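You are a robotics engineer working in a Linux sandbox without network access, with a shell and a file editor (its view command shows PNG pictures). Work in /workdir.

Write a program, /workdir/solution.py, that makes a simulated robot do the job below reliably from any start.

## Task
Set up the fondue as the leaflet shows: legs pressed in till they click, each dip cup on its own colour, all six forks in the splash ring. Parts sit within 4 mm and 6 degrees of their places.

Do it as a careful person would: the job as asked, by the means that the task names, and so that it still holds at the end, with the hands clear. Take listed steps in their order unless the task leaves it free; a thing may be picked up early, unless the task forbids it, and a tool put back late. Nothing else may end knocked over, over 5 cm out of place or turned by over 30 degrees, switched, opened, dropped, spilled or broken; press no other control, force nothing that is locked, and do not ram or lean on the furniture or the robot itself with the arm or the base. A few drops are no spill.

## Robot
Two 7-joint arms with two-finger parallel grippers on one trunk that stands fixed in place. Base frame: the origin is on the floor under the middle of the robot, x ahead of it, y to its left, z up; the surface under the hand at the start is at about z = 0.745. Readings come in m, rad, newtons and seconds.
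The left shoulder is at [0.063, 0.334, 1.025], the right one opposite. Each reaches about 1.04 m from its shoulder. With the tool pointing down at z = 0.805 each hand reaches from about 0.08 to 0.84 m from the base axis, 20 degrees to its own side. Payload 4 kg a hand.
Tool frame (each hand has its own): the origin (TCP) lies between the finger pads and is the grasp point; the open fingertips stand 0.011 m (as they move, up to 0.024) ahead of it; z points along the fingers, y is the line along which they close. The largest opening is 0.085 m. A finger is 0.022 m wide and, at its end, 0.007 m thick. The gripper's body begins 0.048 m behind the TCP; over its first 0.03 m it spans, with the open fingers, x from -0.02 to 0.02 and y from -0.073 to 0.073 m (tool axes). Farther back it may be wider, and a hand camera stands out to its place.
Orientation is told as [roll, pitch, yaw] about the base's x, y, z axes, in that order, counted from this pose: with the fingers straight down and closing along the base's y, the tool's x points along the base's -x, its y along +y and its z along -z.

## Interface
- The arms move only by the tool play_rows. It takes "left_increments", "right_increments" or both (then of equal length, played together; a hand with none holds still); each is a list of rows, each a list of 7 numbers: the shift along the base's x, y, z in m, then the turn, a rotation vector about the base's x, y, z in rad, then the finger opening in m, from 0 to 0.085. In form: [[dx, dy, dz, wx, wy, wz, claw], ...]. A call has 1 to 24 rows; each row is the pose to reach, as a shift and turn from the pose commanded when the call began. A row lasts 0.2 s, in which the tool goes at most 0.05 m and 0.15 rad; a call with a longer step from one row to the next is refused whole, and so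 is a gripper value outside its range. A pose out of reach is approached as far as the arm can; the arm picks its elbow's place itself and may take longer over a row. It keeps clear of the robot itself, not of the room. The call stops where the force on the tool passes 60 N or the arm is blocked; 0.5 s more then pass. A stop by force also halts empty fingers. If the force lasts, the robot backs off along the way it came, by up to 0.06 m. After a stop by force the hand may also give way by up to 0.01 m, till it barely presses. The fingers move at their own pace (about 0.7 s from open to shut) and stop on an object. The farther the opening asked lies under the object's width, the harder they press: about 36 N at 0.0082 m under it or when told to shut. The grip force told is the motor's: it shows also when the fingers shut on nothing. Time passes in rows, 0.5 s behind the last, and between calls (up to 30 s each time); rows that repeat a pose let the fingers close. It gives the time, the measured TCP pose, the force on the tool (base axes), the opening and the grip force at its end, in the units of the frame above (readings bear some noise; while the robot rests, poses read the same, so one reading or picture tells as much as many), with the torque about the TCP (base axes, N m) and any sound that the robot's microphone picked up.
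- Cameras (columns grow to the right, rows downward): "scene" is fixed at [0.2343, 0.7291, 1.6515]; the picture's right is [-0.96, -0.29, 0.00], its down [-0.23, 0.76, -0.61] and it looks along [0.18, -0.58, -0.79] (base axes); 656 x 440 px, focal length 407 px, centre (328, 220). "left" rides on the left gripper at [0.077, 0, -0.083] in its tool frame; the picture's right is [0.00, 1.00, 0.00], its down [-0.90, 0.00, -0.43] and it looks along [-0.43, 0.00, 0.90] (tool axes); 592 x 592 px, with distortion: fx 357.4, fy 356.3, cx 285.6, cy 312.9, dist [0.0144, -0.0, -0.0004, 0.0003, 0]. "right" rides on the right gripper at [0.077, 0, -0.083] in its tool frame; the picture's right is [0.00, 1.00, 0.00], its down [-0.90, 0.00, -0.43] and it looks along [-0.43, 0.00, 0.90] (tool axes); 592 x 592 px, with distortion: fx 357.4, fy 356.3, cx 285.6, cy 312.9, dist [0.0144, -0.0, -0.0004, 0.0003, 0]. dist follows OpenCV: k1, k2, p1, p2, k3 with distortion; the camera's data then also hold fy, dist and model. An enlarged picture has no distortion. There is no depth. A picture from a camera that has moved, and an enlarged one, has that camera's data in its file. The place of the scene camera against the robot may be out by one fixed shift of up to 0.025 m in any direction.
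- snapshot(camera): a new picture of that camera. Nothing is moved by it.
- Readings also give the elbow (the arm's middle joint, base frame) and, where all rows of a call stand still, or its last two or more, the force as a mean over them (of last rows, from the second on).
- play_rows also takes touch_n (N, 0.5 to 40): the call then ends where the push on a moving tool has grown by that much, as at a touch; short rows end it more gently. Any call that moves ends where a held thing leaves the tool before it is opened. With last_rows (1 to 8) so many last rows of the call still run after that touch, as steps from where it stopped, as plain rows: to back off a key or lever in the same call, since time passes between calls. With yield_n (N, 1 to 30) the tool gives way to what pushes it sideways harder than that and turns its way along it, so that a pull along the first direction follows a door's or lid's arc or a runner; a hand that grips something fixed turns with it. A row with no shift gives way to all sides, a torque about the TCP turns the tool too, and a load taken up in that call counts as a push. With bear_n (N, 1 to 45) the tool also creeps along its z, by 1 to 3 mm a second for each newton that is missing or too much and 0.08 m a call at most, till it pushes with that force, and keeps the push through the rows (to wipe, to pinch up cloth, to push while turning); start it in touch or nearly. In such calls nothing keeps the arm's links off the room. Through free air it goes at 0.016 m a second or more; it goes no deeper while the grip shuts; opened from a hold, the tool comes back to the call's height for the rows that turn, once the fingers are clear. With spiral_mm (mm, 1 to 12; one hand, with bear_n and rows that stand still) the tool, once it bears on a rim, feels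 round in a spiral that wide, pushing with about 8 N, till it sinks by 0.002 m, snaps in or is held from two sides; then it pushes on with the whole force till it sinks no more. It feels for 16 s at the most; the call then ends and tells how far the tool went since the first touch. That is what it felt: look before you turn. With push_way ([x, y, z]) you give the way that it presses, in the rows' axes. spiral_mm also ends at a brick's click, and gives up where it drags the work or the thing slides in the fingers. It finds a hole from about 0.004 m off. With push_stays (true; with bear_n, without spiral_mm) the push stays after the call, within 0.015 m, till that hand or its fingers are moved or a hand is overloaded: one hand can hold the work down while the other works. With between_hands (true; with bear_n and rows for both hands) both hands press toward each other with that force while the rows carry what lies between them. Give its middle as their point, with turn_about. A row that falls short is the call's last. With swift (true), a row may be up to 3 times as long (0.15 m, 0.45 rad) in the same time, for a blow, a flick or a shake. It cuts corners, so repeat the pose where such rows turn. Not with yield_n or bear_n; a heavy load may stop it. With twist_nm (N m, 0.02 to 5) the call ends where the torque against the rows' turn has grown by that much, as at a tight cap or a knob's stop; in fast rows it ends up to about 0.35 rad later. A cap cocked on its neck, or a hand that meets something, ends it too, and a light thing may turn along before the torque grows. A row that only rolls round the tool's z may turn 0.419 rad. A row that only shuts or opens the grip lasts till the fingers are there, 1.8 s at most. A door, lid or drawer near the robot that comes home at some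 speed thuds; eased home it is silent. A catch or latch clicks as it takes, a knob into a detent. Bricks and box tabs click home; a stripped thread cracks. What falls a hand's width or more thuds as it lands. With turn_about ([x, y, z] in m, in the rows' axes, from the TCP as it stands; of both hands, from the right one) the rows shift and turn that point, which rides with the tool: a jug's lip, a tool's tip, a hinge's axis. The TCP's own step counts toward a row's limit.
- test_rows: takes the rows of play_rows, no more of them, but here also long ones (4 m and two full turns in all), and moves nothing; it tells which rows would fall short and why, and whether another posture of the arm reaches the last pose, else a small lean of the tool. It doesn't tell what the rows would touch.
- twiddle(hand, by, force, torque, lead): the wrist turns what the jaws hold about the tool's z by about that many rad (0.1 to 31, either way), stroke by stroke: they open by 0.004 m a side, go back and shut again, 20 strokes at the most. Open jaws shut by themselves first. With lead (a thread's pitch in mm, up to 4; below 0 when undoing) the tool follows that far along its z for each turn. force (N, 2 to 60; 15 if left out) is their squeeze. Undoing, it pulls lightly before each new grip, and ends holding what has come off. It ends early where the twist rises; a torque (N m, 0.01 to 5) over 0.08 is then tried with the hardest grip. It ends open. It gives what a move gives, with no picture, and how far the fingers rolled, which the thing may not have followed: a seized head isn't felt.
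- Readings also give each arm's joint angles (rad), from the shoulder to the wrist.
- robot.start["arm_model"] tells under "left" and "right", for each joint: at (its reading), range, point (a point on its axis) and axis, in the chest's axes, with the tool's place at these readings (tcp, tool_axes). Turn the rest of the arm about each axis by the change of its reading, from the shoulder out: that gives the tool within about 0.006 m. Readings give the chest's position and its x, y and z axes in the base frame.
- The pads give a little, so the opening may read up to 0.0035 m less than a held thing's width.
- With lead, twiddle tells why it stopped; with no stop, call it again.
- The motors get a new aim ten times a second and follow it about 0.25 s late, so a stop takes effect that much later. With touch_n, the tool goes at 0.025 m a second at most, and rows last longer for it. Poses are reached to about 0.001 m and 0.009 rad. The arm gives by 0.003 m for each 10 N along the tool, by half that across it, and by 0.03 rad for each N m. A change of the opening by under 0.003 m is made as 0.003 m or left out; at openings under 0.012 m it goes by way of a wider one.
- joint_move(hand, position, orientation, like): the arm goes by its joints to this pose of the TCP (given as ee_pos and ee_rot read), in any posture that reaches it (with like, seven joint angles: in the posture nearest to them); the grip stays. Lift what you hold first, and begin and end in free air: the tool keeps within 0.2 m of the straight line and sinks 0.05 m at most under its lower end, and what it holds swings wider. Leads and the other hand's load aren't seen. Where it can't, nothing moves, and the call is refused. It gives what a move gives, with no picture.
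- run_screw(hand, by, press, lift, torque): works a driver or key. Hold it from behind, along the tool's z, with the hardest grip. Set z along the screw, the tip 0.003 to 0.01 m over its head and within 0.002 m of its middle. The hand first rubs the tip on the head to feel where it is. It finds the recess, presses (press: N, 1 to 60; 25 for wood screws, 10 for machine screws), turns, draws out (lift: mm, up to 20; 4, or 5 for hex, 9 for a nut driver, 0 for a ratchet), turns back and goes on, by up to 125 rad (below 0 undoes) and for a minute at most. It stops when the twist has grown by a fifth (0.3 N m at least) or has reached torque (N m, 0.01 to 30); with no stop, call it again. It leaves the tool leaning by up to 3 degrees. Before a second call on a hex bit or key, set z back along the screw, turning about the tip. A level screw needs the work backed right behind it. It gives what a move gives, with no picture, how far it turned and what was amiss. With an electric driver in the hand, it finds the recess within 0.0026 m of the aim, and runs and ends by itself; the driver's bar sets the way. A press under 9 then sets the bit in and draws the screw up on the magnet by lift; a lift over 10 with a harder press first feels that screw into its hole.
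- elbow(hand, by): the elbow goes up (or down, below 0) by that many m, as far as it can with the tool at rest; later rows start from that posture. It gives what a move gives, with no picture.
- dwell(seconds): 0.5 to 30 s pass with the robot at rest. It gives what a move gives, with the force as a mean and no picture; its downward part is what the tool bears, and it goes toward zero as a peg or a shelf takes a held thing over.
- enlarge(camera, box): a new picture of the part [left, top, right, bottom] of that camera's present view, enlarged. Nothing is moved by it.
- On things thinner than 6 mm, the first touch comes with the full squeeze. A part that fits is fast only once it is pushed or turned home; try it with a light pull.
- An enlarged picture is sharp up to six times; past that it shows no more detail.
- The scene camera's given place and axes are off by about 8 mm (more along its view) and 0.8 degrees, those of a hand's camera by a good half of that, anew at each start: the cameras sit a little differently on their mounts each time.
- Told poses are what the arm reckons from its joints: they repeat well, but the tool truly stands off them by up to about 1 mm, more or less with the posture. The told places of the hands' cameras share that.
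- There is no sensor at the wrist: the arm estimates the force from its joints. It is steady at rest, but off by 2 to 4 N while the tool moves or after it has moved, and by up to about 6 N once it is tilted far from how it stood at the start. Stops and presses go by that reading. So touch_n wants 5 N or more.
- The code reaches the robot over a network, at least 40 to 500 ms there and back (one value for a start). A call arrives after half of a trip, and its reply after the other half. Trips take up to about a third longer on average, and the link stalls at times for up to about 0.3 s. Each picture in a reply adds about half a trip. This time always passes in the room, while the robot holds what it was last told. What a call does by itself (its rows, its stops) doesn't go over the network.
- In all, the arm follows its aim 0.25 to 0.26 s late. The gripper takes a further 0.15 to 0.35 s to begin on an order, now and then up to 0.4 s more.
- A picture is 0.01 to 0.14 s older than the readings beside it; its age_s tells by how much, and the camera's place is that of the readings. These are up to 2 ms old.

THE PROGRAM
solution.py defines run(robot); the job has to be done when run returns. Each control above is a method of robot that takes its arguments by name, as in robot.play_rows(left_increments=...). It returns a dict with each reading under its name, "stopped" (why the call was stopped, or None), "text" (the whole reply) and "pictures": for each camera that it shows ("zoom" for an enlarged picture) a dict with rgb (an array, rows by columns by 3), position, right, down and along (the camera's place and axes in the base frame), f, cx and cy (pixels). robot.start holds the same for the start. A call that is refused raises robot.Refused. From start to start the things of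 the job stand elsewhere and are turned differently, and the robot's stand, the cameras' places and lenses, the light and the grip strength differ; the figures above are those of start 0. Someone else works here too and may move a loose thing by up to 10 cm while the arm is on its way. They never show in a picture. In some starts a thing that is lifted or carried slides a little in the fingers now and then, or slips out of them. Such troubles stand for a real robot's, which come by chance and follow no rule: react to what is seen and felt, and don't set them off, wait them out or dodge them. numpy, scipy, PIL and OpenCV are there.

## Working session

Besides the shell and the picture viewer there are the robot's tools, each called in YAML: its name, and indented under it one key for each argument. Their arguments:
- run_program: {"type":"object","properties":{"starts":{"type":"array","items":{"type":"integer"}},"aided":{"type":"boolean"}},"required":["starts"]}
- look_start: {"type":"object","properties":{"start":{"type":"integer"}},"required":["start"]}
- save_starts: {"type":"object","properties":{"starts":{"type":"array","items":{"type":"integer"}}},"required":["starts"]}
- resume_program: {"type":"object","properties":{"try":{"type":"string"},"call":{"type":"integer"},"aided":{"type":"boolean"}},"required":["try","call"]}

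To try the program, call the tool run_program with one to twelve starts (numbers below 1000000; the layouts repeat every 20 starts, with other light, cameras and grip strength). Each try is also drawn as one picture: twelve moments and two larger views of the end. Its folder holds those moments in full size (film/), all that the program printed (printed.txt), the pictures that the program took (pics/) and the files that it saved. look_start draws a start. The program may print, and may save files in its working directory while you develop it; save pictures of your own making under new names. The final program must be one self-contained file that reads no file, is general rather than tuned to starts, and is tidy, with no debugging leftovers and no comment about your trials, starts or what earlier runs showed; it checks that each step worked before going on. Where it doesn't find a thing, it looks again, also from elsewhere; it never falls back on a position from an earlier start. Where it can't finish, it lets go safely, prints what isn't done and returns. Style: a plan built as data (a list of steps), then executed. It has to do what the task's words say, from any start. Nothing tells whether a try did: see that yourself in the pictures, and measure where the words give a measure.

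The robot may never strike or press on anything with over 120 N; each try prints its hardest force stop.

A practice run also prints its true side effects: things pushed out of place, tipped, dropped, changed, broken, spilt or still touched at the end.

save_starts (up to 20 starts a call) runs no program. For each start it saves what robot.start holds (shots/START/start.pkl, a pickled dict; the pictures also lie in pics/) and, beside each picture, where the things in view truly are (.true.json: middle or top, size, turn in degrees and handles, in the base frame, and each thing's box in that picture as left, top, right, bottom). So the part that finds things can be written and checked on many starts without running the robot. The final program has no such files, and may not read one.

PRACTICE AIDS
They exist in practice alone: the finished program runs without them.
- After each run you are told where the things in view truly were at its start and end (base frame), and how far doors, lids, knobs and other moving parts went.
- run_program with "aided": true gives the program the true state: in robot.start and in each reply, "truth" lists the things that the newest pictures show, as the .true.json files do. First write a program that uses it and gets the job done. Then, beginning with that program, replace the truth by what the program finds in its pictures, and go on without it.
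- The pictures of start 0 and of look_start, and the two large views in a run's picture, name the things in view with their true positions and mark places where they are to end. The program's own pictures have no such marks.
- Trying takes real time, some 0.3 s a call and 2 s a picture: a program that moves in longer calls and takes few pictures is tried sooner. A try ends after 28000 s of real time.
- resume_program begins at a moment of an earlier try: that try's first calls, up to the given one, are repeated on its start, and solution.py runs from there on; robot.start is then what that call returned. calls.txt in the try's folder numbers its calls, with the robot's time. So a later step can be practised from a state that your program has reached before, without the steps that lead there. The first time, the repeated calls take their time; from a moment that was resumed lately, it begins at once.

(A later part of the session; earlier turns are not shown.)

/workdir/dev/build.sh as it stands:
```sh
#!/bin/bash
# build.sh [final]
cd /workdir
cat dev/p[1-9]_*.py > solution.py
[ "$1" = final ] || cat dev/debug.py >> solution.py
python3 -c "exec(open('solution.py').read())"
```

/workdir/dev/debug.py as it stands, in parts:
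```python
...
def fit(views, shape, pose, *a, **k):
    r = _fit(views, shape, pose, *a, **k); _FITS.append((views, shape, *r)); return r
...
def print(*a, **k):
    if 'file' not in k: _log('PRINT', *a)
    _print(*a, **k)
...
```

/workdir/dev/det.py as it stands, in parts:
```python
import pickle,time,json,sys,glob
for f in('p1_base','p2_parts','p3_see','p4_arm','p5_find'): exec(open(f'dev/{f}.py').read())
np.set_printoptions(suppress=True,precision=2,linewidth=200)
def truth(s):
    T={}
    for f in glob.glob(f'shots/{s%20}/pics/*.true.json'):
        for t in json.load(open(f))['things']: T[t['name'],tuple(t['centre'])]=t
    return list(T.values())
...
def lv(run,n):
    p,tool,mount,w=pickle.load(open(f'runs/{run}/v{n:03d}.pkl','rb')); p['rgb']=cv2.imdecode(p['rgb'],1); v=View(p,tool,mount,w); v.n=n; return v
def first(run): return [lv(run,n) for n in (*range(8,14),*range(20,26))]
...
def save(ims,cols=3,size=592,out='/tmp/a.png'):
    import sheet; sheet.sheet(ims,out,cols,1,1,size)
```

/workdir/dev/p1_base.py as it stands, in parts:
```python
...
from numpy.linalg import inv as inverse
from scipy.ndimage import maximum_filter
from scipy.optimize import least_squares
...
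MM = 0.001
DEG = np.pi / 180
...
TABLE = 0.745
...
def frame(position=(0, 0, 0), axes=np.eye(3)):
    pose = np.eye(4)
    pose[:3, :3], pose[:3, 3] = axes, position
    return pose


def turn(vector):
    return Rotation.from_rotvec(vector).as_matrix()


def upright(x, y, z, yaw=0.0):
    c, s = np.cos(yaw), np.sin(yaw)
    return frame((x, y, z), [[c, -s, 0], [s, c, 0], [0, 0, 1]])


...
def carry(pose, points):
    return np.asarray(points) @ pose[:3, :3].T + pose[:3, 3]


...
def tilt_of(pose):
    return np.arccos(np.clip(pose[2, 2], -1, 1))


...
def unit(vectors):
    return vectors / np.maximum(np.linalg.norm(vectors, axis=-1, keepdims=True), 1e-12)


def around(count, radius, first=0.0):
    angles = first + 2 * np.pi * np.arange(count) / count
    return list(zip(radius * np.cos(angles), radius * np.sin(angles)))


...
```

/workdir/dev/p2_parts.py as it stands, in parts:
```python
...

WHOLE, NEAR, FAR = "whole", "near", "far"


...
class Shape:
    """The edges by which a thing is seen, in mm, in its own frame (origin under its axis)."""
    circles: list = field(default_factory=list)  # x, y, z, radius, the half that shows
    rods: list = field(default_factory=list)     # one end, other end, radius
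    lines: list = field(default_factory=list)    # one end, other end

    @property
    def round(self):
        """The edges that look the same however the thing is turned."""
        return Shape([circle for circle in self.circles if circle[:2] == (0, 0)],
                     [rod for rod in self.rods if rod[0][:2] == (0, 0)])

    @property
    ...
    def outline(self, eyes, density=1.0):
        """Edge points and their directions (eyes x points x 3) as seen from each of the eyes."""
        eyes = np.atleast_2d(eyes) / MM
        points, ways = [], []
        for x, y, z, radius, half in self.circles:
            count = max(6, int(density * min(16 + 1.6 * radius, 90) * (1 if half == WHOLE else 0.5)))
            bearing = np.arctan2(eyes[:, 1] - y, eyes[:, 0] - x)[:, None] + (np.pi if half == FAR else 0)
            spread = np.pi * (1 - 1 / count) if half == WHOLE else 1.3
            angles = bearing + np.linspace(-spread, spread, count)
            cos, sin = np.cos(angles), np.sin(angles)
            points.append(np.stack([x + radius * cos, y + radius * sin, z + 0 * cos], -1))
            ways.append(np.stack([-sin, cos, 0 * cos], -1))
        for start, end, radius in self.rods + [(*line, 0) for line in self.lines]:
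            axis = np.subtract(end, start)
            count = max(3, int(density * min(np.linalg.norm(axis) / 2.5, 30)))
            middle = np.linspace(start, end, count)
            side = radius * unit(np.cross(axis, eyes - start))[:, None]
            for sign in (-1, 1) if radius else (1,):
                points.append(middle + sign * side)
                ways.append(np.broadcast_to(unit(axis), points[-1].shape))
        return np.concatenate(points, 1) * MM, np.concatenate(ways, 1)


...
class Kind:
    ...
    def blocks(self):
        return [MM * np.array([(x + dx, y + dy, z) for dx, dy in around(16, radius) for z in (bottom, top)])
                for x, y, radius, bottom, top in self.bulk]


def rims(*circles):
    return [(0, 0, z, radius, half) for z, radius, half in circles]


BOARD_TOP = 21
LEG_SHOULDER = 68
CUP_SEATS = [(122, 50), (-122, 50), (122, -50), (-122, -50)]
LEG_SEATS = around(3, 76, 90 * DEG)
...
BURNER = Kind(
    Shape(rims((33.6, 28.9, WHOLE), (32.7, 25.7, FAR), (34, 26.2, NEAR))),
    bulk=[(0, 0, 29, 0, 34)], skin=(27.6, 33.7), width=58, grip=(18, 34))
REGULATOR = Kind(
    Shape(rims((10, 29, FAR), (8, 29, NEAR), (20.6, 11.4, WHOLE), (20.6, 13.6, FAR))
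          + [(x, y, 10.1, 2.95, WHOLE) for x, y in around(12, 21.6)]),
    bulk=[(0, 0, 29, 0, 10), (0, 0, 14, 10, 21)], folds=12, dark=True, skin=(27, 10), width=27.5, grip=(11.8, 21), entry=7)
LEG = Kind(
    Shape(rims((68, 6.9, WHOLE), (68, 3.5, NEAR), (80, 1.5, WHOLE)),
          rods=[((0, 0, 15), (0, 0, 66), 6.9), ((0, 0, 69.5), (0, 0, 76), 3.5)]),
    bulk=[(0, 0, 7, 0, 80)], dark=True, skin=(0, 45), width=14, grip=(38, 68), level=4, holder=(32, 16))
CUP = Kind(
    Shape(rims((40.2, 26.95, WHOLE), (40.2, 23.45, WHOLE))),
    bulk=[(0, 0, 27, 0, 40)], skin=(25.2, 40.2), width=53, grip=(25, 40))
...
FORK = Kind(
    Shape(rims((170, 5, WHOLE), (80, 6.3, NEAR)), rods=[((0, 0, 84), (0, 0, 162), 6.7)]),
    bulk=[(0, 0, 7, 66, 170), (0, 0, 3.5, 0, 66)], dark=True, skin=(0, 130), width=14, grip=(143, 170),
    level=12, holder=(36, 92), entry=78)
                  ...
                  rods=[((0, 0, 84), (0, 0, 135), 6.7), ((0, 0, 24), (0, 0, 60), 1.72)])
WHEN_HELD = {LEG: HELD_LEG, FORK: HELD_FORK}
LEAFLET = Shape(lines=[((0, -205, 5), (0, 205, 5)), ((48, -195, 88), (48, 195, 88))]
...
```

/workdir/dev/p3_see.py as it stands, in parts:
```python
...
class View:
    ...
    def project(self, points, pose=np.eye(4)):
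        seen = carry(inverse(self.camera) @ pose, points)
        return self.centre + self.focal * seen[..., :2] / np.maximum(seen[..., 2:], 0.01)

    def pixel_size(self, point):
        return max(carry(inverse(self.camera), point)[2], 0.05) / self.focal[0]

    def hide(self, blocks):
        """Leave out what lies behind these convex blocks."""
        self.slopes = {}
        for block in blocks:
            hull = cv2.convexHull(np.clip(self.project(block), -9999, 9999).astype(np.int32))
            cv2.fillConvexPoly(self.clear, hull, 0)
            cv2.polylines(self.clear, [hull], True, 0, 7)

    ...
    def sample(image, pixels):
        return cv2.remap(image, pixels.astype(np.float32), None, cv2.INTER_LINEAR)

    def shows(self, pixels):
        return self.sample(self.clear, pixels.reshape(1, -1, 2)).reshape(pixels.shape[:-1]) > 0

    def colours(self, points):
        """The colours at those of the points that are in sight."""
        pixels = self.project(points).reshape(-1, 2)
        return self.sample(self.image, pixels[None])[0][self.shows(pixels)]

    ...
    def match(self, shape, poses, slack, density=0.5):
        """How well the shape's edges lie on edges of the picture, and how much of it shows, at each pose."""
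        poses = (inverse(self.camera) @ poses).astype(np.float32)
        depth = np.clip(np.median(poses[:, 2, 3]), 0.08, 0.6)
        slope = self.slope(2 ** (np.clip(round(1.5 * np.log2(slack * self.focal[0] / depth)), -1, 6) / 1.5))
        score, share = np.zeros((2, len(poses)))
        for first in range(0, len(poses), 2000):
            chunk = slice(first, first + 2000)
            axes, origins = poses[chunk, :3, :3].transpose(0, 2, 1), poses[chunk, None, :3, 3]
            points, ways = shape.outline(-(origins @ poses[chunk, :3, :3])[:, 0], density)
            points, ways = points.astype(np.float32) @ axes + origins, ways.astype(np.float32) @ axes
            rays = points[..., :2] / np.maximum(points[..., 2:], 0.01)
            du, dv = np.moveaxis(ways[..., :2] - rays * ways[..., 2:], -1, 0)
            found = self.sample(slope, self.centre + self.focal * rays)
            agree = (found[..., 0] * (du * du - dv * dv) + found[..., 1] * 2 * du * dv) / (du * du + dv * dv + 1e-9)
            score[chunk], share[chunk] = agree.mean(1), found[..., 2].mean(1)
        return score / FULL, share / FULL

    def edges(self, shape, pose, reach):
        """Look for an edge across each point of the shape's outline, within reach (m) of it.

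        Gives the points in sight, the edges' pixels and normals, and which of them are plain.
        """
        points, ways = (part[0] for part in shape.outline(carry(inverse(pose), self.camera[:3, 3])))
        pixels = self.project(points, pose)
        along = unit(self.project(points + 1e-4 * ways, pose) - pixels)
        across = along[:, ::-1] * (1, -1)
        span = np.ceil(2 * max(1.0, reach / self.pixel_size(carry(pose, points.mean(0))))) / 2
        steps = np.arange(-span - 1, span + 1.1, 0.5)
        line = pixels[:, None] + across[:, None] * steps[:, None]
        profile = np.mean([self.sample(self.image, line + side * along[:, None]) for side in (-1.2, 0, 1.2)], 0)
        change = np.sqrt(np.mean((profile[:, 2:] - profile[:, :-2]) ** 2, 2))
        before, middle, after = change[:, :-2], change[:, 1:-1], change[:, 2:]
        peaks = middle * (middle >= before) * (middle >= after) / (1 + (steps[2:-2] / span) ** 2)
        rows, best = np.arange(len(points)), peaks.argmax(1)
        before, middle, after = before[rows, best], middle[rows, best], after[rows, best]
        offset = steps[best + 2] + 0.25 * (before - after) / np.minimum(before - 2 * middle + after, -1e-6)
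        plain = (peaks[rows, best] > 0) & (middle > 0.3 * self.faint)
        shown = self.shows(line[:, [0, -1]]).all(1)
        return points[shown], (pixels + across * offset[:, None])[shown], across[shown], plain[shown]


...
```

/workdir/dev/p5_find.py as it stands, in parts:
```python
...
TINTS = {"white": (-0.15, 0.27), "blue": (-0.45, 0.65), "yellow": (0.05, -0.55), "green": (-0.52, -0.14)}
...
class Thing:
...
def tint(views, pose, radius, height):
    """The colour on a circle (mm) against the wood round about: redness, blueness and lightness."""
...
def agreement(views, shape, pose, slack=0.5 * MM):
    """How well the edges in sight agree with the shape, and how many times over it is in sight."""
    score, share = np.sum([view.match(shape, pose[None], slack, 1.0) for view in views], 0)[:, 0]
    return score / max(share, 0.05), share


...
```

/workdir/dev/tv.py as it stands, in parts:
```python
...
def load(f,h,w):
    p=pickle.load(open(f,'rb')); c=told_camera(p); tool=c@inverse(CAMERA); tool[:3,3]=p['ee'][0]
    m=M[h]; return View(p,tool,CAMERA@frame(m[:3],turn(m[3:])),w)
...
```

View /tmp/a.png

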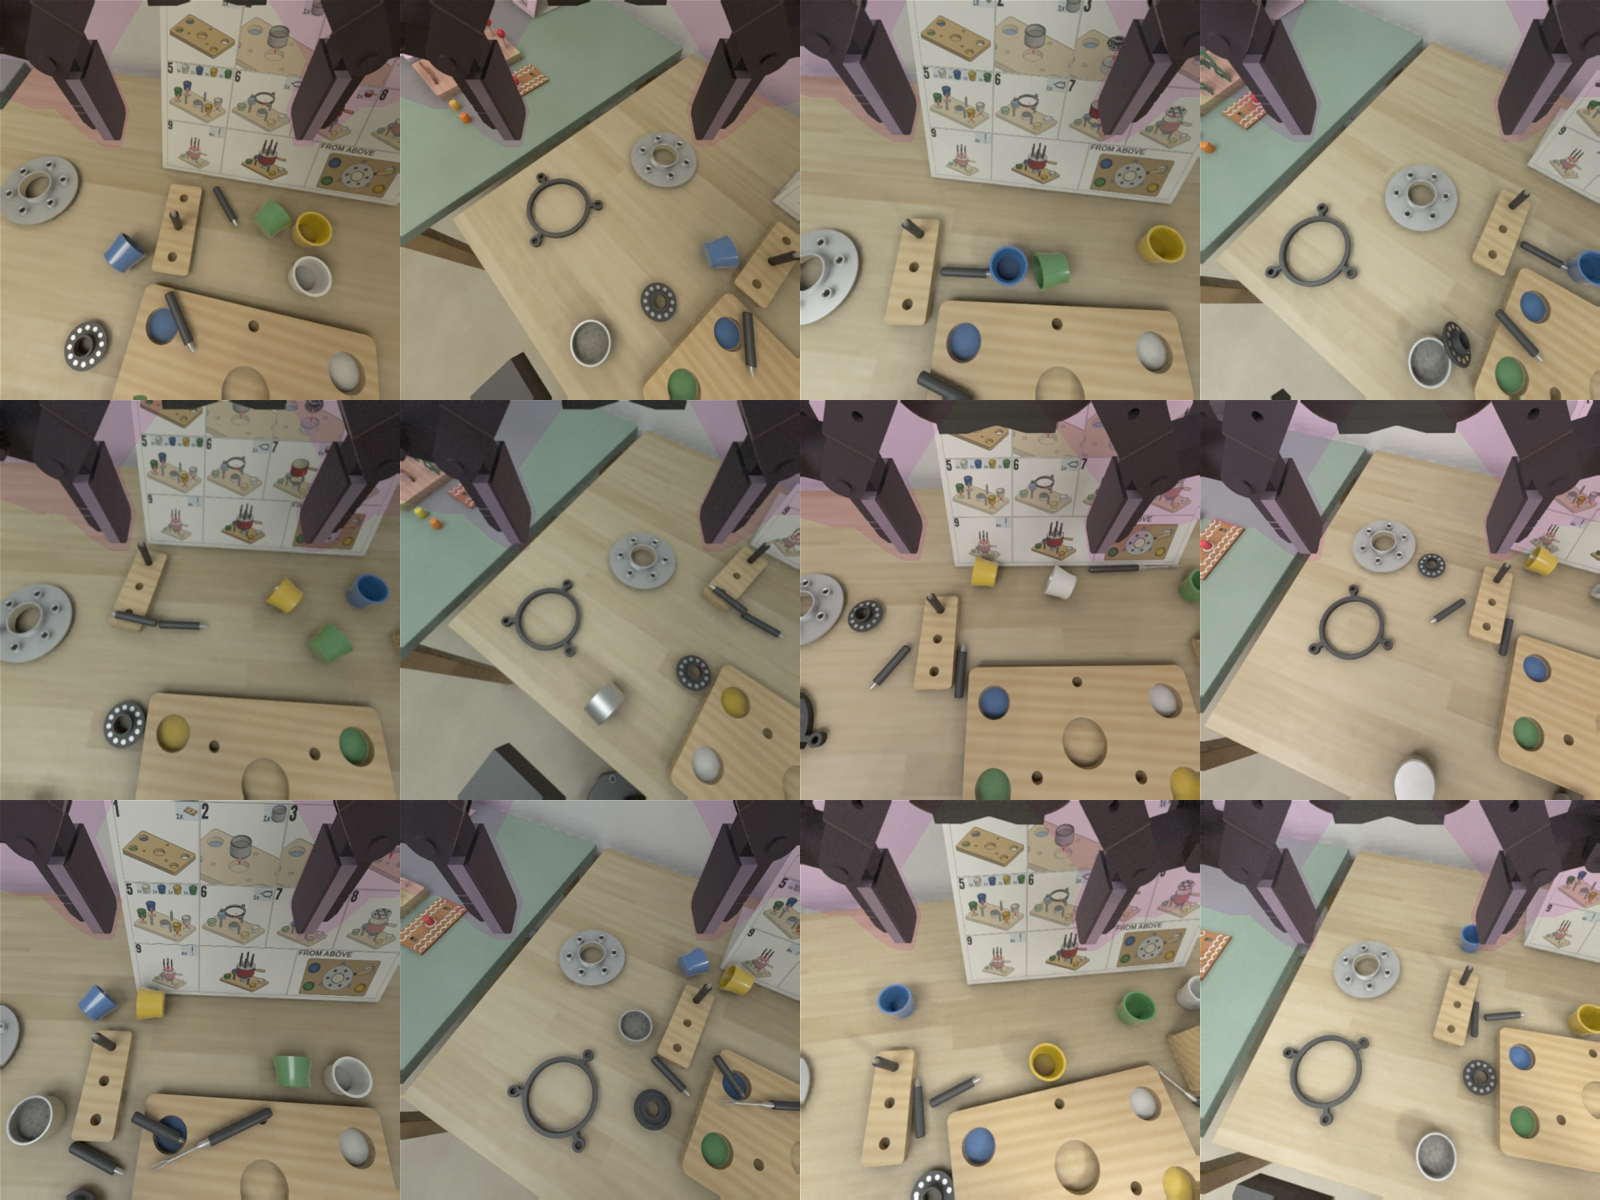

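```bash
cd /workdir && cp -r dev /tmp/dev_013 && mkdir -p keep && cp -r dev keep/dev_013 && python3 - <<'EOF'
import re
p='dev/p2_parts.py'; s=open(p).read()
s=s.replace('''WHOLE, NEAR, FAR = "whole", "near", "far"
''','''# Which arc of a circle shows: its middle against the eye's side, and half its length from above and from below.
WHOLE, NEAR, FAR = (0, np.pi, np.pi), (0, 1.35, 1.35), (np.pi, 1.35, 1.35)
TOP, BOTTOM, MOUTH = (0, np.pi, 1.5), (0, 1.5, np.pi), (0, np.pi, 0)
''')
s=s.replace('''# x, y, z, radius, the half that shows
    rods: list = field(default_factory=list)     # one end, other end, radius
''','''# x, y, z, radius, the arc that shows
    rods: list = field(default_factory=list)     # one end, other end, radius (two if it tapers)
''')
old=s[s.index('        """Edge points and their directions'):s.index('        return np.concatenate(points, 1) * MM')]
new='''        """Edge points and their directions (eyes x points x 3) as seen from each eye; no direction if hidden."""
        eyes = np.atleast_2d(eyes) / MM
        points, ways = [], []
        for x, y, z, radius, (middle, above, below) in self.circles:
            count = max(6, int(density * min(16 + 1.6 * radius, 90) * (1 if max(above, below) > 2 else 0.5)))
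            bearing = np.arctan2(eyes[:, 1:2] - y, eyes[:, :1] - x) + middle
            spread = np.where(eyes[:, 2:] > z, above, below)
            angles = bearing + spread * np.linspace(-1, 1, count) * (1 - 1 / count)
            cos, sin = np.cos(angles), np.sin(angles)
            points.append(np.stack([x + radius * cos, y + radius * sin, z + 0 * cos], -1))
            ways.append(np.stack([-sin, cos, 0 * cos], -1) * (spread[..., None] > 0))
        for start, end, *radii in self.rods + [(*line, 0) for line in self.lines]:
            axis = np.subtract(end, start)
            count = max(3, int(density * min(np.linalg.norm(axis) / 2.5, 30)))
            middle, radius = np.linspace(start, end, count), np.linspace(radii[0], radii[-1], count)[:, None]
            side = unit(np.cross(axis, eyes - start))[:, None]
            for sign in (-1, 1) if radii[0] else (1,):
                points.append(middle + sign * radius * side)
                ways.append(np.broadcast_to(unit(axis + sign * (radii[-1] - radii[0]) * side), points[-1].shape))
'''
s=s.replace(old,new)
s=s.replace('''def rims(*circles):
    return [(0, 0, z, radius, half) for z, radius, half in circles]
''','''def rims(*circles):
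    return [(0, 0, *circle) for circle in circles]


def sides(*rods):
    return [((0, 0, bottom), (0, 0, top), *radii) for bottom, top, *radii in rods]
''')
s=s.replace('''WHEN_HELD =''','''ALL_ROUND = {
    BURNER: Shape(rims((33.6, 28.9, TOP), (33.4, 26, MOUTH), (0.3, 28.7, BOTTOM)), sides((3, 31, 28.9))),
    REGULATOR: Shape(rims((10, 29, TOP), (0, 29, BOTTOM), (20.6, 13.6, TOP), (20.6, 11.4, MOUTH))),
    LEG: Shape(rims((68, 6.9, TOP), (1, 6.6, BOTTOM), (80, 1.5, TOP)), sides((4, 66, 6.9), (69.5, 76, 3.5))),
    CUP: Shape(rims((40.2, 26.95, TOP), (40.2, 23.45, MOUTH), (0, 22, BOTTOM)), sides((3, 37, 22.4, 26.6))),
    FORK: Shape(rims((170, 5, TOP), (80, 6.3, BOTTOM)), sides((84, 162, 6.7), (68, 78, 3.4), (24, 64, 1.72))),
}
WHEN_HELD =''')
open(p,'w').write(s)
p='dev/p3_see.py'; s=open(p).read()
s=s.replace("agree.mean(1), found[..., 2].mean(1)","agree.mean(1), (found[..., 2] * (du != 0)).mean(1)")
s=s.replace("shown = self.shows(line[:, [0, -1]]).all(1)","shown = self.shows(line[:, [0, -1]]).all(1) & ways.any(1)")
open(p,'w').write(s)
EOF
cat > /tmp/t.py <<'EOF'
import sys; sys.path.insert(0,'dev')
exec(open('dev/det.py').read())
for s in (1,3,9,10,11,13):
    run=f'014_start{s}'; V=first(run); B=pickle.load(open(f'runs/{run}/state9.pkl','rb'))[0]
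    T=truth(s); out=[]
    for t in T:
        k={'burner cup':BURNER,'flame regulator':REGULATOR,'stand leg':LEG,'fondue fork':FORK}.get(t['name'],CUP if 'dip cup' in t['name'] else None)
        if k is None or any(o[0]==t['name'][:5] for o in out): continue
        p=upright(*t['centre'][:2],TABLE+k.level*MM)
        out.append((t['name'][:5],tint(V,p,*( (0,k.top*500) if k in (CUP,BURNER) else k.skin)).round(1)))
    print(s,*[f'{n}{c}' for n,c in sorted(out)])
EOF
python3 /tmp/t.py
```

```text
1 blue [-0.5  0.7 -1.2] burne[-0.1  0.2 -0.3] flame[-0.1  0.2 -1. ] fondu[-0.1  0.2 -1.3] green[-0.8 -0.5 -0.7] white[-0.1  0.3 -0.2] yello[ 0.2 -1.5 -0.4]
3 blue [-0.8  0.9 -1.3] burne[-0.1  0.2 -0.3] flame[-0.1  0.2 -0.9] fondu[-0.1  0.1 -1.1] green[-0.8 -0.4 -0.9] white[-0.1  0.2 -0.2] yello[ 0.1 -1.5 -0.6]
9 blue [-0.5  0.7 -0.8] burne[-0.1  0.2 -0.3] flame[-0.1  0.2 -1. ] fondu[-0.1  0.2 -1.1] green[-0.8 -0.4 -0.9] white[-0.1  0.2 -0.1] yello[ 0.1 -1.4 -0.5]
10 blue [-0.4  0.7 -1.4] burne[-0.1  0.2 -0.4] flame[-0.1  0.2 -1. ] fondu[-0.   0.1 -1.2] green[-0.3  0.  -0.8] white[-0.1  0.2 -0.1] yello[ 0.2 -1.4 -0.6]
11 blue [-0.9  0.8 -1.3] burne[-0.1  0.2 -0.4] flame[-0.2  0.3 -1. ] fondu[-0.   0.2 -1.2] green[-0.9 -0.5 -0.9] white[-0.1  0.2 -0.3] yello[ 0.2 -1.4 -0.6]
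13 blue [-0.8  0.8 -1.3] burne[-0.1  0.2 -0.3] flame[-0.1  0.3 -1. ] fondu[-0.1  0.1 -1.1] green[-0.7 -0.4 -0.8] white[-0.1  0.3 -0. ] yello[ 0.1 -1.3 -0.5]
```

```bash
cd /workdir && cat > dev/p5b_stray.py <<'EOF'


# ---------------------------------------------------------------- finding a part that has fallen

def painted(view, colour, wood):
    """Which pixels show that colour ("black" or one of TINTS), given points on the bare wood."""
    red, green, blue = np.moveaxis(np.log((view.image.clip(0) + 4) / (np.median(view.colours(wood), 0) + 4)), 2, 0)
    tints = {**TINTS, "wood": (0, 0)}
    nearest = np.argmin([np.hypot(red - green - a, blue - green - b) for a, b in tints.values()], 0)
    named = {name: nearest == index for index, name in enumerate(tints)}
    black = (named["wood"] | named["white"]) & (green < -0.75)
    return black if colour == "black" else named[colour] & ~black


def coloured_places(views, colour, box, size, count):
    """The points over the box (x0, x1, y0, y1) where the views agree on a lump of that colour and size."""
    step = 4 * MM
    grid = np.mgrid[box[0]:box[1]:step, box[2]:box[3]:step, TABLE - step:TABLE + 0.125:step].astype(np.float32)
    grid = np.moveaxis(grid, 0, -1)
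    seen, hits = np.zeros((2, *grid.shape[:3]), np.float32)
    for view in views:
        mask = (painted(view, colour, grid[::5, ::5, 1]) * view.clear).astype(np.uint8)
        for level in range(2, grid.shape[2]):
            pixels = view.project(grid[:, :, level])
            seen[:, :, level] += view.sample(view.clear, pixels)
            hits[:, :, level] += view.sample(mask, pixels)
    solid = (hits / (seen + 0.7)) ** 3
    score = gaussian_filter(solid, 0.6 * size / step) - gaussian_filter(solid, 1.5 * size / step)
    peaks = np.flatnonzero(score == maximum_filter(score, 15))
    return grid.reshape(-1, 3)[peaks[np.argsort(-score.ravel()[peaks])[:count]]].astype(float)
EOF
sed -i 's/^from scipy.ndimage import maximum_filter/from scipy.ndimage import gaussian_filter, maximum_filter/' dev/p1_base.py
sed -i "s/'p5_find'): exec/'p5_find','p5b_stray','p6_room'): exec/" dev/det.py
sed -i 's#cat dev/p\[1-9\]_\*.py#cat $(LC_ALL=C ls dev/p[1-9]*.py)#' dev/build.sh
cat > dev/strays.py <<'EOF'
import sys; sys.path.insert(0,'dev')
exec(open('dev/det.py').read())
END={1:dict(burner=(272,399,762),reg=(387,367,756),fork=[(344,-152,805),(581,-234,752)],green=(608,137,769),yellow=(602,73,765),blue=(513,352,769),white=(531,76,765)),
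3:dict(burner=(339,300,762),reg=(380,277,770),fork=[(511,-279,754),(832,-288,752)],green=(589,92,769),yellow=(639,-70,765),blue=(586,154,765),white=(672,-286,765)),
9:dict(burner=(315,361,774),reg=(440,266,756),fork=[(452,-305,794),(530,-297,759)],green=(566,-29,769),yellow=(646,30,769),blue=(662,-108,765),white=(708,-248,769)),
10:dict(burner=(354,236,762),reg=(706,320,756),fork=[(473,-243,752),(793,-165,752)],green=(744,-256,765),yellow=(778,113,769),blue=(389,26,765),white=(754,-19,769)),
11:dict(burner=(532,340,762),reg=(428,260,755),fork=[(583,-265,844),(519,100,773)],green=(608,-13,769),yellow=(705,207,769),blue=(701,296,769),white=(603,-89,765)),
13:dict(burner=(273,189,762),reg=(398,135,756),fork=[(455,-260,752)],green=(607,-208,765),yellow=(540,-40,765),blue=(671,188,765),white=(621,-328,765))}
def scene(s):
    run=f'014_start{s}'; B,L,H,loose,ns=pickle.load(open(f'runs/{run}/state9.pkl','rb'))
    V=[lv(run,n) for n in ns]; things=[Thing(globals()[k],p,c) for k,p,c in loose]
    sheet=carry(L,[(x,y,z) for x,z in((0,0),(.155,.27),(.17,0)) for y in(-.215,.215)])
    for v in V: v.hide([b for t in things for b in t.blocks()]+[sheet])
    x,y=B[:2,3]
    return V,(x-.2,x+.46,y-.58,y+.66),things
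EOF
cat > /tmp/t.py <<'EOF'
exec(open('dev/strays.py').read())
for s in END:
    V,box,things=scene(s); out=[]
    for name,col,size in (('green','green',.02),('blue','blue',.02),('yellow','yellow',.02),('white','white',.02),('burner','white',.02),('fork','black',.008)):
        t=time.time(); P=coloured_places(V,col,box,size,8)*1e3
        for p in np.reshape(END[s][name],(-1,3)):
            d=np.linalg.norm(P-p,axis=1); out.append(f'{name} #{d.argmin()} {d.min():.0f}')
    print(s,' | '.join(out),'%.1fs'%(time.time()-t))
EOF
python3 /tmp/t.py; LC_ALL=C ls dev/p[1-9]*.py
```

```text
1 green #0 5 | blue #0 6 | yellow #0 13 | white #0 17 | burner #1 16 | fork #6 111 | fork #3 68 1.1s
3 green #0 5 | blue #0 16 | yellow #0 12 | white #1 13 | burner #0 16 | fork #6 71 | fork #0 5 1.0s
9 green #0 5 | blue #0 12 | yellow #1 5 | white #0 9 | burner #1 27 | fork #3 75 | fork #3 14 1.3s
10 green #0 14 | blue #1 20 | yellow #1 12 | white #0 15 | burner #2 16 | fork #7 24 | fork #3 286 1.2s
11 green #0 5 | blue #0 7 | yellow #0 9 | white #0 16 | burner #1 12 | fork #4 12 | fork #3 57 1.3s
13 green #0 12 | blue #0 12 | yellow #0 12 | white #2 22 | burner #1 16 | fork #2 42 1.3s
dev/p1_base.py
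dev/p2_parts.py
dev/p3_see.py
dev/p4_arm.py
dev/p5_find.py
dev/p5b_stray.py
dev/p6_room.py
dev/p7_job.py
```

```bash
cd /workdir && cat >> dev/p5b_stray.py <<'EOF'


def evidence(views, masks, kind, poses, slack):
    """How much speaks for each pose: edges where the part has them, and its colour in between."""
    _, _, radius, bottom, top = kind.bulk[0]
    body = MM * np.linspace((0, 0, bottom + radius / 2), (0, 0, top - radius / 2), 7)
    body = body @ poses[:, :3, :3].transpose(0, 2, 1) + poses[:, None, :3, 3]
    total = np.where(body[..., 2].min(1) > TABLE + radius / 2 * MM, 0.0, -np.inf)
    for view, mask in zip(views, masks):
        score, share = view.match(ALL_ROUND[kind], poses, slack, 0.35)
        pixels = view.project(body)
        total += score - 0.25 * share + 0.3 * (view.sample(mask, pixels) - 0.5 * view.sample(view.clear, pixels)).mean(1)
    return total


def any_pose(views, colour, kind, place):
    """The pose, lying or standing, that best explains the views round a place, and how sure that is."""
    views = [view for view in views if view.shows(view.project(place + 0.02 * np.eye(3))).any()]
    masks = [(painted(view, colour, wood_round(place)) * view.clear).astype(np.uint8) for view in views]
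    _, _, radius, bottom, top = MM * np.array(kind.bulk[0])
    middle, lever = frame((0, 0, (bottom + top) / 2)), max(radius, (top - bottom) / 2)
    random = np.random.default_rng(0)

    def jolted(poses, count, shift, angle, along):
        moves = np.tile(np.eye(4), (len(poses), count, 1, 1))
        moves[..., :3, :3] = turn(random.normal(0, angle, (len(poses) * count, 3))).reshape(len(poses), count, 3, 3)
        moves[..., :3, 3] = random.normal(0, (shift, shift, along), (len(poses), count, 3))
        moves[:, 0] = np.eye(4)
        return poses[:, None] @ middle @ moves @ inverse(middle)

    poses = jolted((frame(place) @ inverse(middle))[None], 400, 0, 10, 0)[0]
    for slack, keep in ((4, 400), (3, 60), (2, 20), (1.5, 12), (1, 8), (0.7, 4)):
        if keep == 12:
            poses = np.vstack([poses[:6], poses[:6] @ middle @ frame(axes=turn((np.pi, 0, 0))) @ inverse(middle)])
        shift = slack * MM
        tries = jolted(poses[:keep], 60 if keep == 400 else 4000 // keep, 1.3 * shift, shift / lever, 3 * shift)
        scores = evidence(views, masks, kind, tries.reshape(-1, 4, 4), shift).reshape(tries.shape[:2])
        poses = tries[np.arange(keep), scores.argmax(1)][np.argsort(-scores.max(1))]
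    pose, support = fit(views, ALL_ROUND[kind], poses[0], (2 * MM, 2 * MM, 2 * MM, 0.05, 0.05, 1e-5), poses[0] @ middle)
    quality, share = agreement(views, ALL_ROUND[kind], pose, 0.7 * MM)
    return pose, support, quality, share, evidence(views, masks, kind, pose[None], 0.7 * MM)[0]


def wood_round(place):
    return np.array([(*(place[:2] + spot), TABLE) for far in (0.05, 0.08, 0.11, 0.14) for spot in around(24, far)])
EOF
cat > /tmp/t.py <<'EOF'
exec(open('dev/strays.py').read())
s=int(sys.argv[1])
V,box,things=scene(s); R=[]
for name,col,kind,n in (('green','green',CUP,2),('yellow','yellow',CUP,2),('white','white',CUP,3),('burner','white',BURNER,3),('fork','black',FORK,7),('leg','black',LEG,7)):
    t=time.time(); P=coloured_places(V,col,box,min(kind.core,.02),n); out=[]
    for p in P:
        pose,*q=any_pose(V,col,kind,p); c=carry(pose,(0,0,kind.top/2))*1e3
        d=np.linalg.norm(np.reshape(END[s].get(name,(0,0,0)),(-1,3))-c,axis=1).min()
        out.append((q[3],f'[{c[0]:.0f},{c[1]:.0f},{c[2]:.0f}] t{tilt_of(pose)/DEG:.0f} {"OK%.0f"%d if d<12 else ""} s{q[0]:.2f} q{q[1]:.2f} n{q[2]:.1f} e{q[3]:.2f}')); R.append((name,pose,q))
    print(s,name,'%.0fs'%(time.time()-t),' | '.join(o[1] for o in sorted(out,reverse=True)[:4]))
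pickle.dump(R,open(f'/tmp/R{s}.pkl','wb'))
EOF
nproc; for s in 1 3 9 10 11 13; do OMP_NUM_THREADS=1 python3 /tmp/t.py $s > /tmp/o$s.txt 2>&1 & [ $s = 9 ] && wait; done; wait; cat /tmp/o{1,3,9,10,11,13}.txt | cut -c1-230
```

```text
2
1 green 12s [608,136,769] t81 OK1 s0.64 q0.35 n4.6 e1.35 | [331,266,781] t21  s0.32 q0.41 n3.3 e1.07
1 yellow 8s [602,73,765] t1 OK1 s0.72 q0.72 n5.1 e3.28 | [325,19,769] t40  s0.37 q0.36 n3.0 e0.79
1 white 10s [531,75,765] t1 OK1 s0.72 q0.75 n5.9 e3.85 | [273,400,765] t14  s0.43 q0.66 n3.0 e1.64 | [423,16,767] t44  s0.33 q0.32 n5.6 e1.18
1 burner 8s [533,76,764] t2  s0.40 q0.56 n5.9 e2.73 | [271,398,763] t1 OK1 s0.79 q0.77 n3.0 e2.04 | [423,14,762] t24  s0.28 q0.24 n5.6 e0.88
1 fork 17s [672,244,750] t87  s0.67 q0.46 n3.3 e1.12 | [406,216,776] t93  s0.52 q0.40 n4.7 e0.53 | [172,-41,751] t83  s0.33 q0.21 n1.7 e0.33 | [170,47,755] t93  s0.20 q0.21 n2.3 e0.28
1 leg 10s [626,210,752] t88  s0.80 q0.57 n6.0 e2.37 | [441,245,773] t89  s0.80 q0.55 n5.0 e1.69 | [770,718,770] t112  s0.33 q0.28 n2.0 e0.39 | [382,356,779] t139  s0.34 q0.24 n3.9 e0.28
3 green 6s [589,93,768] t81 OK2 s0.50 q0.41 n4.2 e1.53 | [389,192,782] t23  s0.33 q0.38 n3.2 e0.97
3 yellow 7s [639,-70,765] t1 OK0 s0.77 q0.74 n4.9 e3.13 | [400,-42,782] t19  s0.36 q0.36 n3.1 e0.82
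3 white 11s [671,-287,766] t2 OK2 s0.80 q0.74 n2.6 e1.73 | [337,301,765] t14  s0.41 q0.56 n3.0 e1.40 | [501,-49,766] t43  s0.33 q0.32 n5.7 e1.21
3 burner 11s [337,299,763] t7 OK3 s0.52 q0.66 n3.0 e1.64 | [673,-290,769] t12  s0.43 q0.50 n2.6 e1.09 | [499,-52,763] t25  s0.25 q0.24 n5.7 e0.87
3 fork 13s [832,-289,752] t90 OK1 s0.88 q0.63 n3.3 e1.48 | [832,-289,752] t90 OK1 s0.90 q0.63 n3.0 e1.36 | [428,167,775] t94  s0.29 q0.39 n4.3 e0.85 | [428,167,774] t94  s0.27 q0.39 n4.3 e0.85
3 leg 12s [437,211,773] t90  s0.76 q0.55 n4.4 e1.56 | [437,211,773] t90  s0.76 q0.55 n4.4 e1.56 | [797,-290,752] t89  s0.59 q0.55 n3.3 e1.44 | [798,-290,752] t88  s0.65 q0.53 n3.0 e1.23
9 green 11s [566,-29,769] t82 OK1 s0.53 q0.42 n4.9 e1.78 | [435,-60,765] t39  s0.20 q0.32 n5.6 e1.31
9 yellow 7s [647,31,768] t79 OK2 s0.57 q0.52 n4.6 e1.77 | [439,205,768] t39  s0.27 q0.30 n4.7 e0.99
9 white 8s [708,-249,769] t80 OK1 s0.71 q0.72 n2.6 e1.79 | [329,203,769] t40  s0.29 q0.30 n3.4 e0.75 | [329,358,799] t75  s0.36 q0.28 n2.8 e0.53
9 burner 11s [716,-257,762] t42  s0.26 q0.36 n3.0 e0.91 | [325,200,769] t33  s0.27 q0.25 n3.3 e0.62 | [327,371,803] t72  s0.22 q0.25 n2.6 e0.47
9 fork 21s [588,255,759] t94  s0.42 q0.40 n5.8 e1.44 | [588,255,760] t95  s0.43 q0.40 n5.8 e1.15 | [585,222,759] t80  s0.50 q0.43 n5.0 e1.11 | [529,-296,759] t95 OK1 s0.68 q0.55 n2.3 e0.94
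9 leg 11s [589,199,752] t90  s0.77 q0.50 n6.0 e1.32 | [591,279,769] t91  s0.74 q0.49 n5.4 e1.10 | [591,279,770] t91  s0.74 q0.50 n5.0 e1.09 | [436,259,781] t150  s0.28 q0.26 n4.6 e0.52
10 green 9s [744,-257,765] t1 OK1 s0.80 q0.58 n3.5 e1.70 | [466,91,780] t16  s0.39 q0.37 n3.7 e1.07
10 yellow 8s [466,-145,781] t16  s0.37 q0.37 n3.8 e1.04 | [771,118,764] t11 OK10 s0.29 q0.30 n3.4 e-inf
10 white 10s [567,-157,767] t44  s0.30 q0.34 n5.6 e1.30 | [755,-19,767] t29 OK2 s0.36 q0.38 n3.8 e1.14 | [355,237,767] t13  s0.34 q0.50 n1.8 e0.77
10 burner 10s [351,234,762] t9 OK4 s0.47 q0.69 n1.8 e1.09 | [568,-160,765] t29  s0.27 q0.25 n5.7 e0.91 | [755,-15,763] t15  s0.34 q0.35 n3.8 e0.87
10 fork 16s [473,-243,752] t90 OK0 s0.81 q0.72 n2.5 e1.16 | [658,155,761] t96  s0.41 q0.37 n5.8 e1.15 | [658,154,760] t95  s0.41 q0.37 n5.8 e1.15 | [583,287,754] t92  s0.51 q0.43 n4.7 e0.74
10 leg 17s [619,260,753] t88  s0.78 q0.64 n5.0 e2.07 | [613,151,754] t86  s0.45 q0.33 n6.0 e1.47 | [613,151,754] t87  s0.47 q0.34 n6.0 e1.47 | [700,318,771] t52  s0.47 q0.22 n4.8 e0.58
11 green 11s [611,-16,768] t167 OK5 s0.31 q0.25 n4.3 e0.94 | [419,155,781] t20  s0.35 q0.38 n3.5 e0.85
11 yellow 9s [415,-81,780] t18  s0.42 q0.35 n3.1 e0.75 | [700,212,765] t11 OK8 s0.29 q0.29 n3.5 e0.68
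11 white 10s [517,-94,765] t43  s0.29 q0.30 n5.6 e1.12 | [603,-88,764] t1 OK1 s0.75 q0.79 n5.8 e-inf | [532,343,764] t14  s0.39 q0.57 n5.0 e-inf
11 burner 10s [531,341,762] t0 OK2 s0.72 q0.67 n5.0 e2.87 | [606,-90,768] t10  s0.37 q0.58 n5.8 e2.85 | [528,-92,763] t146  s0.24 q0.25 n4.1 e0.90
11 fork 19s [519,101,772] t90 OK2 s0.79 q0.70 n4.4 e2.17 | [582,-263,848] t94 OK4 s0.66 q0.67 n1.6 e0.87 | [472,210,754] t92  s0.53 q0.40 n4.2 e0.42 | [518,142,761] t82  s0.34 q0.27 n5.0 e0.13
11 leg 14s [487,253,752] t88  s0.76 q0.53 n4.3 e1.35 | [539,59,775] t77  s0.38 q0.28 n4.6 e0.87 | [529,172,775] t113  s0.31 q0.30 n5.3 e0.83 | [528,171,770] t108  s0.39 q0.30 n5.0 e0.57
13 green 8s [346,59,781] t15  s0.38 q0.37 n3.0 e0.84 | [607,-208,765] t1 OK0 s0.73 q0.64 n6.0 e-inf
13 yellow 7s [540,-40,765] t1 OK1 s0.81 q0.74 n5.5 e3.59 | [365,-177,780] t18  s0.37 q0.36 n3.6 e1.01
13 white 9s [274,190,768] t6  s0.45 q0.70 n2.0 e1.18 | [473,-181,767] t42  s0.29 q0.31 n5.1 e1.10 | [631,-340,764] t40  s0.49 q0.60 n1.8 e0.92
13 burner 11s [271,189,762] t3 OK2 s0.76 q0.76 n2.0 e1.33 | [481,-176,762] t127  s0.27 q0.26 n3.8 e0.96 | [627,-337,762] t33  s0.42 q0.52 n1.8 e0.72
13 fork 18s [455,-260,751] t90 OK1 s0.77 q0.69 n4.4 e1.93 | [551,159,758] t95  s0.47 q0.36 n5.8 e0.96 | [551,160,755] t92  s0.49 q0.35 n5.7 e0.91 | [501,154,753] t90  s0.56 q0.35 n5.8 e0.81
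13 leg 16s [505,156,752] t90  s0.76 q0.49 n5.9 e1.97 | [505,156,752] t90  s0.76 q0.49 n5.9 e1.97 | [520,101,753] t89  s0.77 q0.57 n6.0 e1.84 | [421,-290,750] t88  s0.35 q0.26 n4.3 e0.78
```

```bash
cd /workdir && cat > /tmp/t2.py <<'EOF'
exec(open('dev/strays.py').read())
ims=[]
for s,name,k in ((9,'green',CUP),(9,'yellow',CUP),(9,'white',CUP),(3,'green',CUP),(10,'burner',BURNER),(9,'burner',BURNER)):
    V,box,things=scene(s); R=pickle.load(open(f'/tmp/R{s}.pkl','rb'))
    pose=min((r[1] for r in R if r[0]==name),key=lambda p:np.linalg.norm(carry(p,(0,0,k.top/2))*1e3-END[s][name]))
    c=np.array(END[s][name])*MM
    for v in sorted([v for v in V if v.shows(v.project(c+.03*np.vstack([np.eye(3),-np.eye(3)]))).all()],key=lambda v:v.pixel_size(c))[:2]:
        ims.append(pic(v,[(ALL_ROUND[k],pose)],crop=c+.025*np.vstack([np.eye(3),-np.eye(3)]),size=300))
save(ims,4,300)
EOF
python3 /tmp/t2.py
```

```text
(no output)
```

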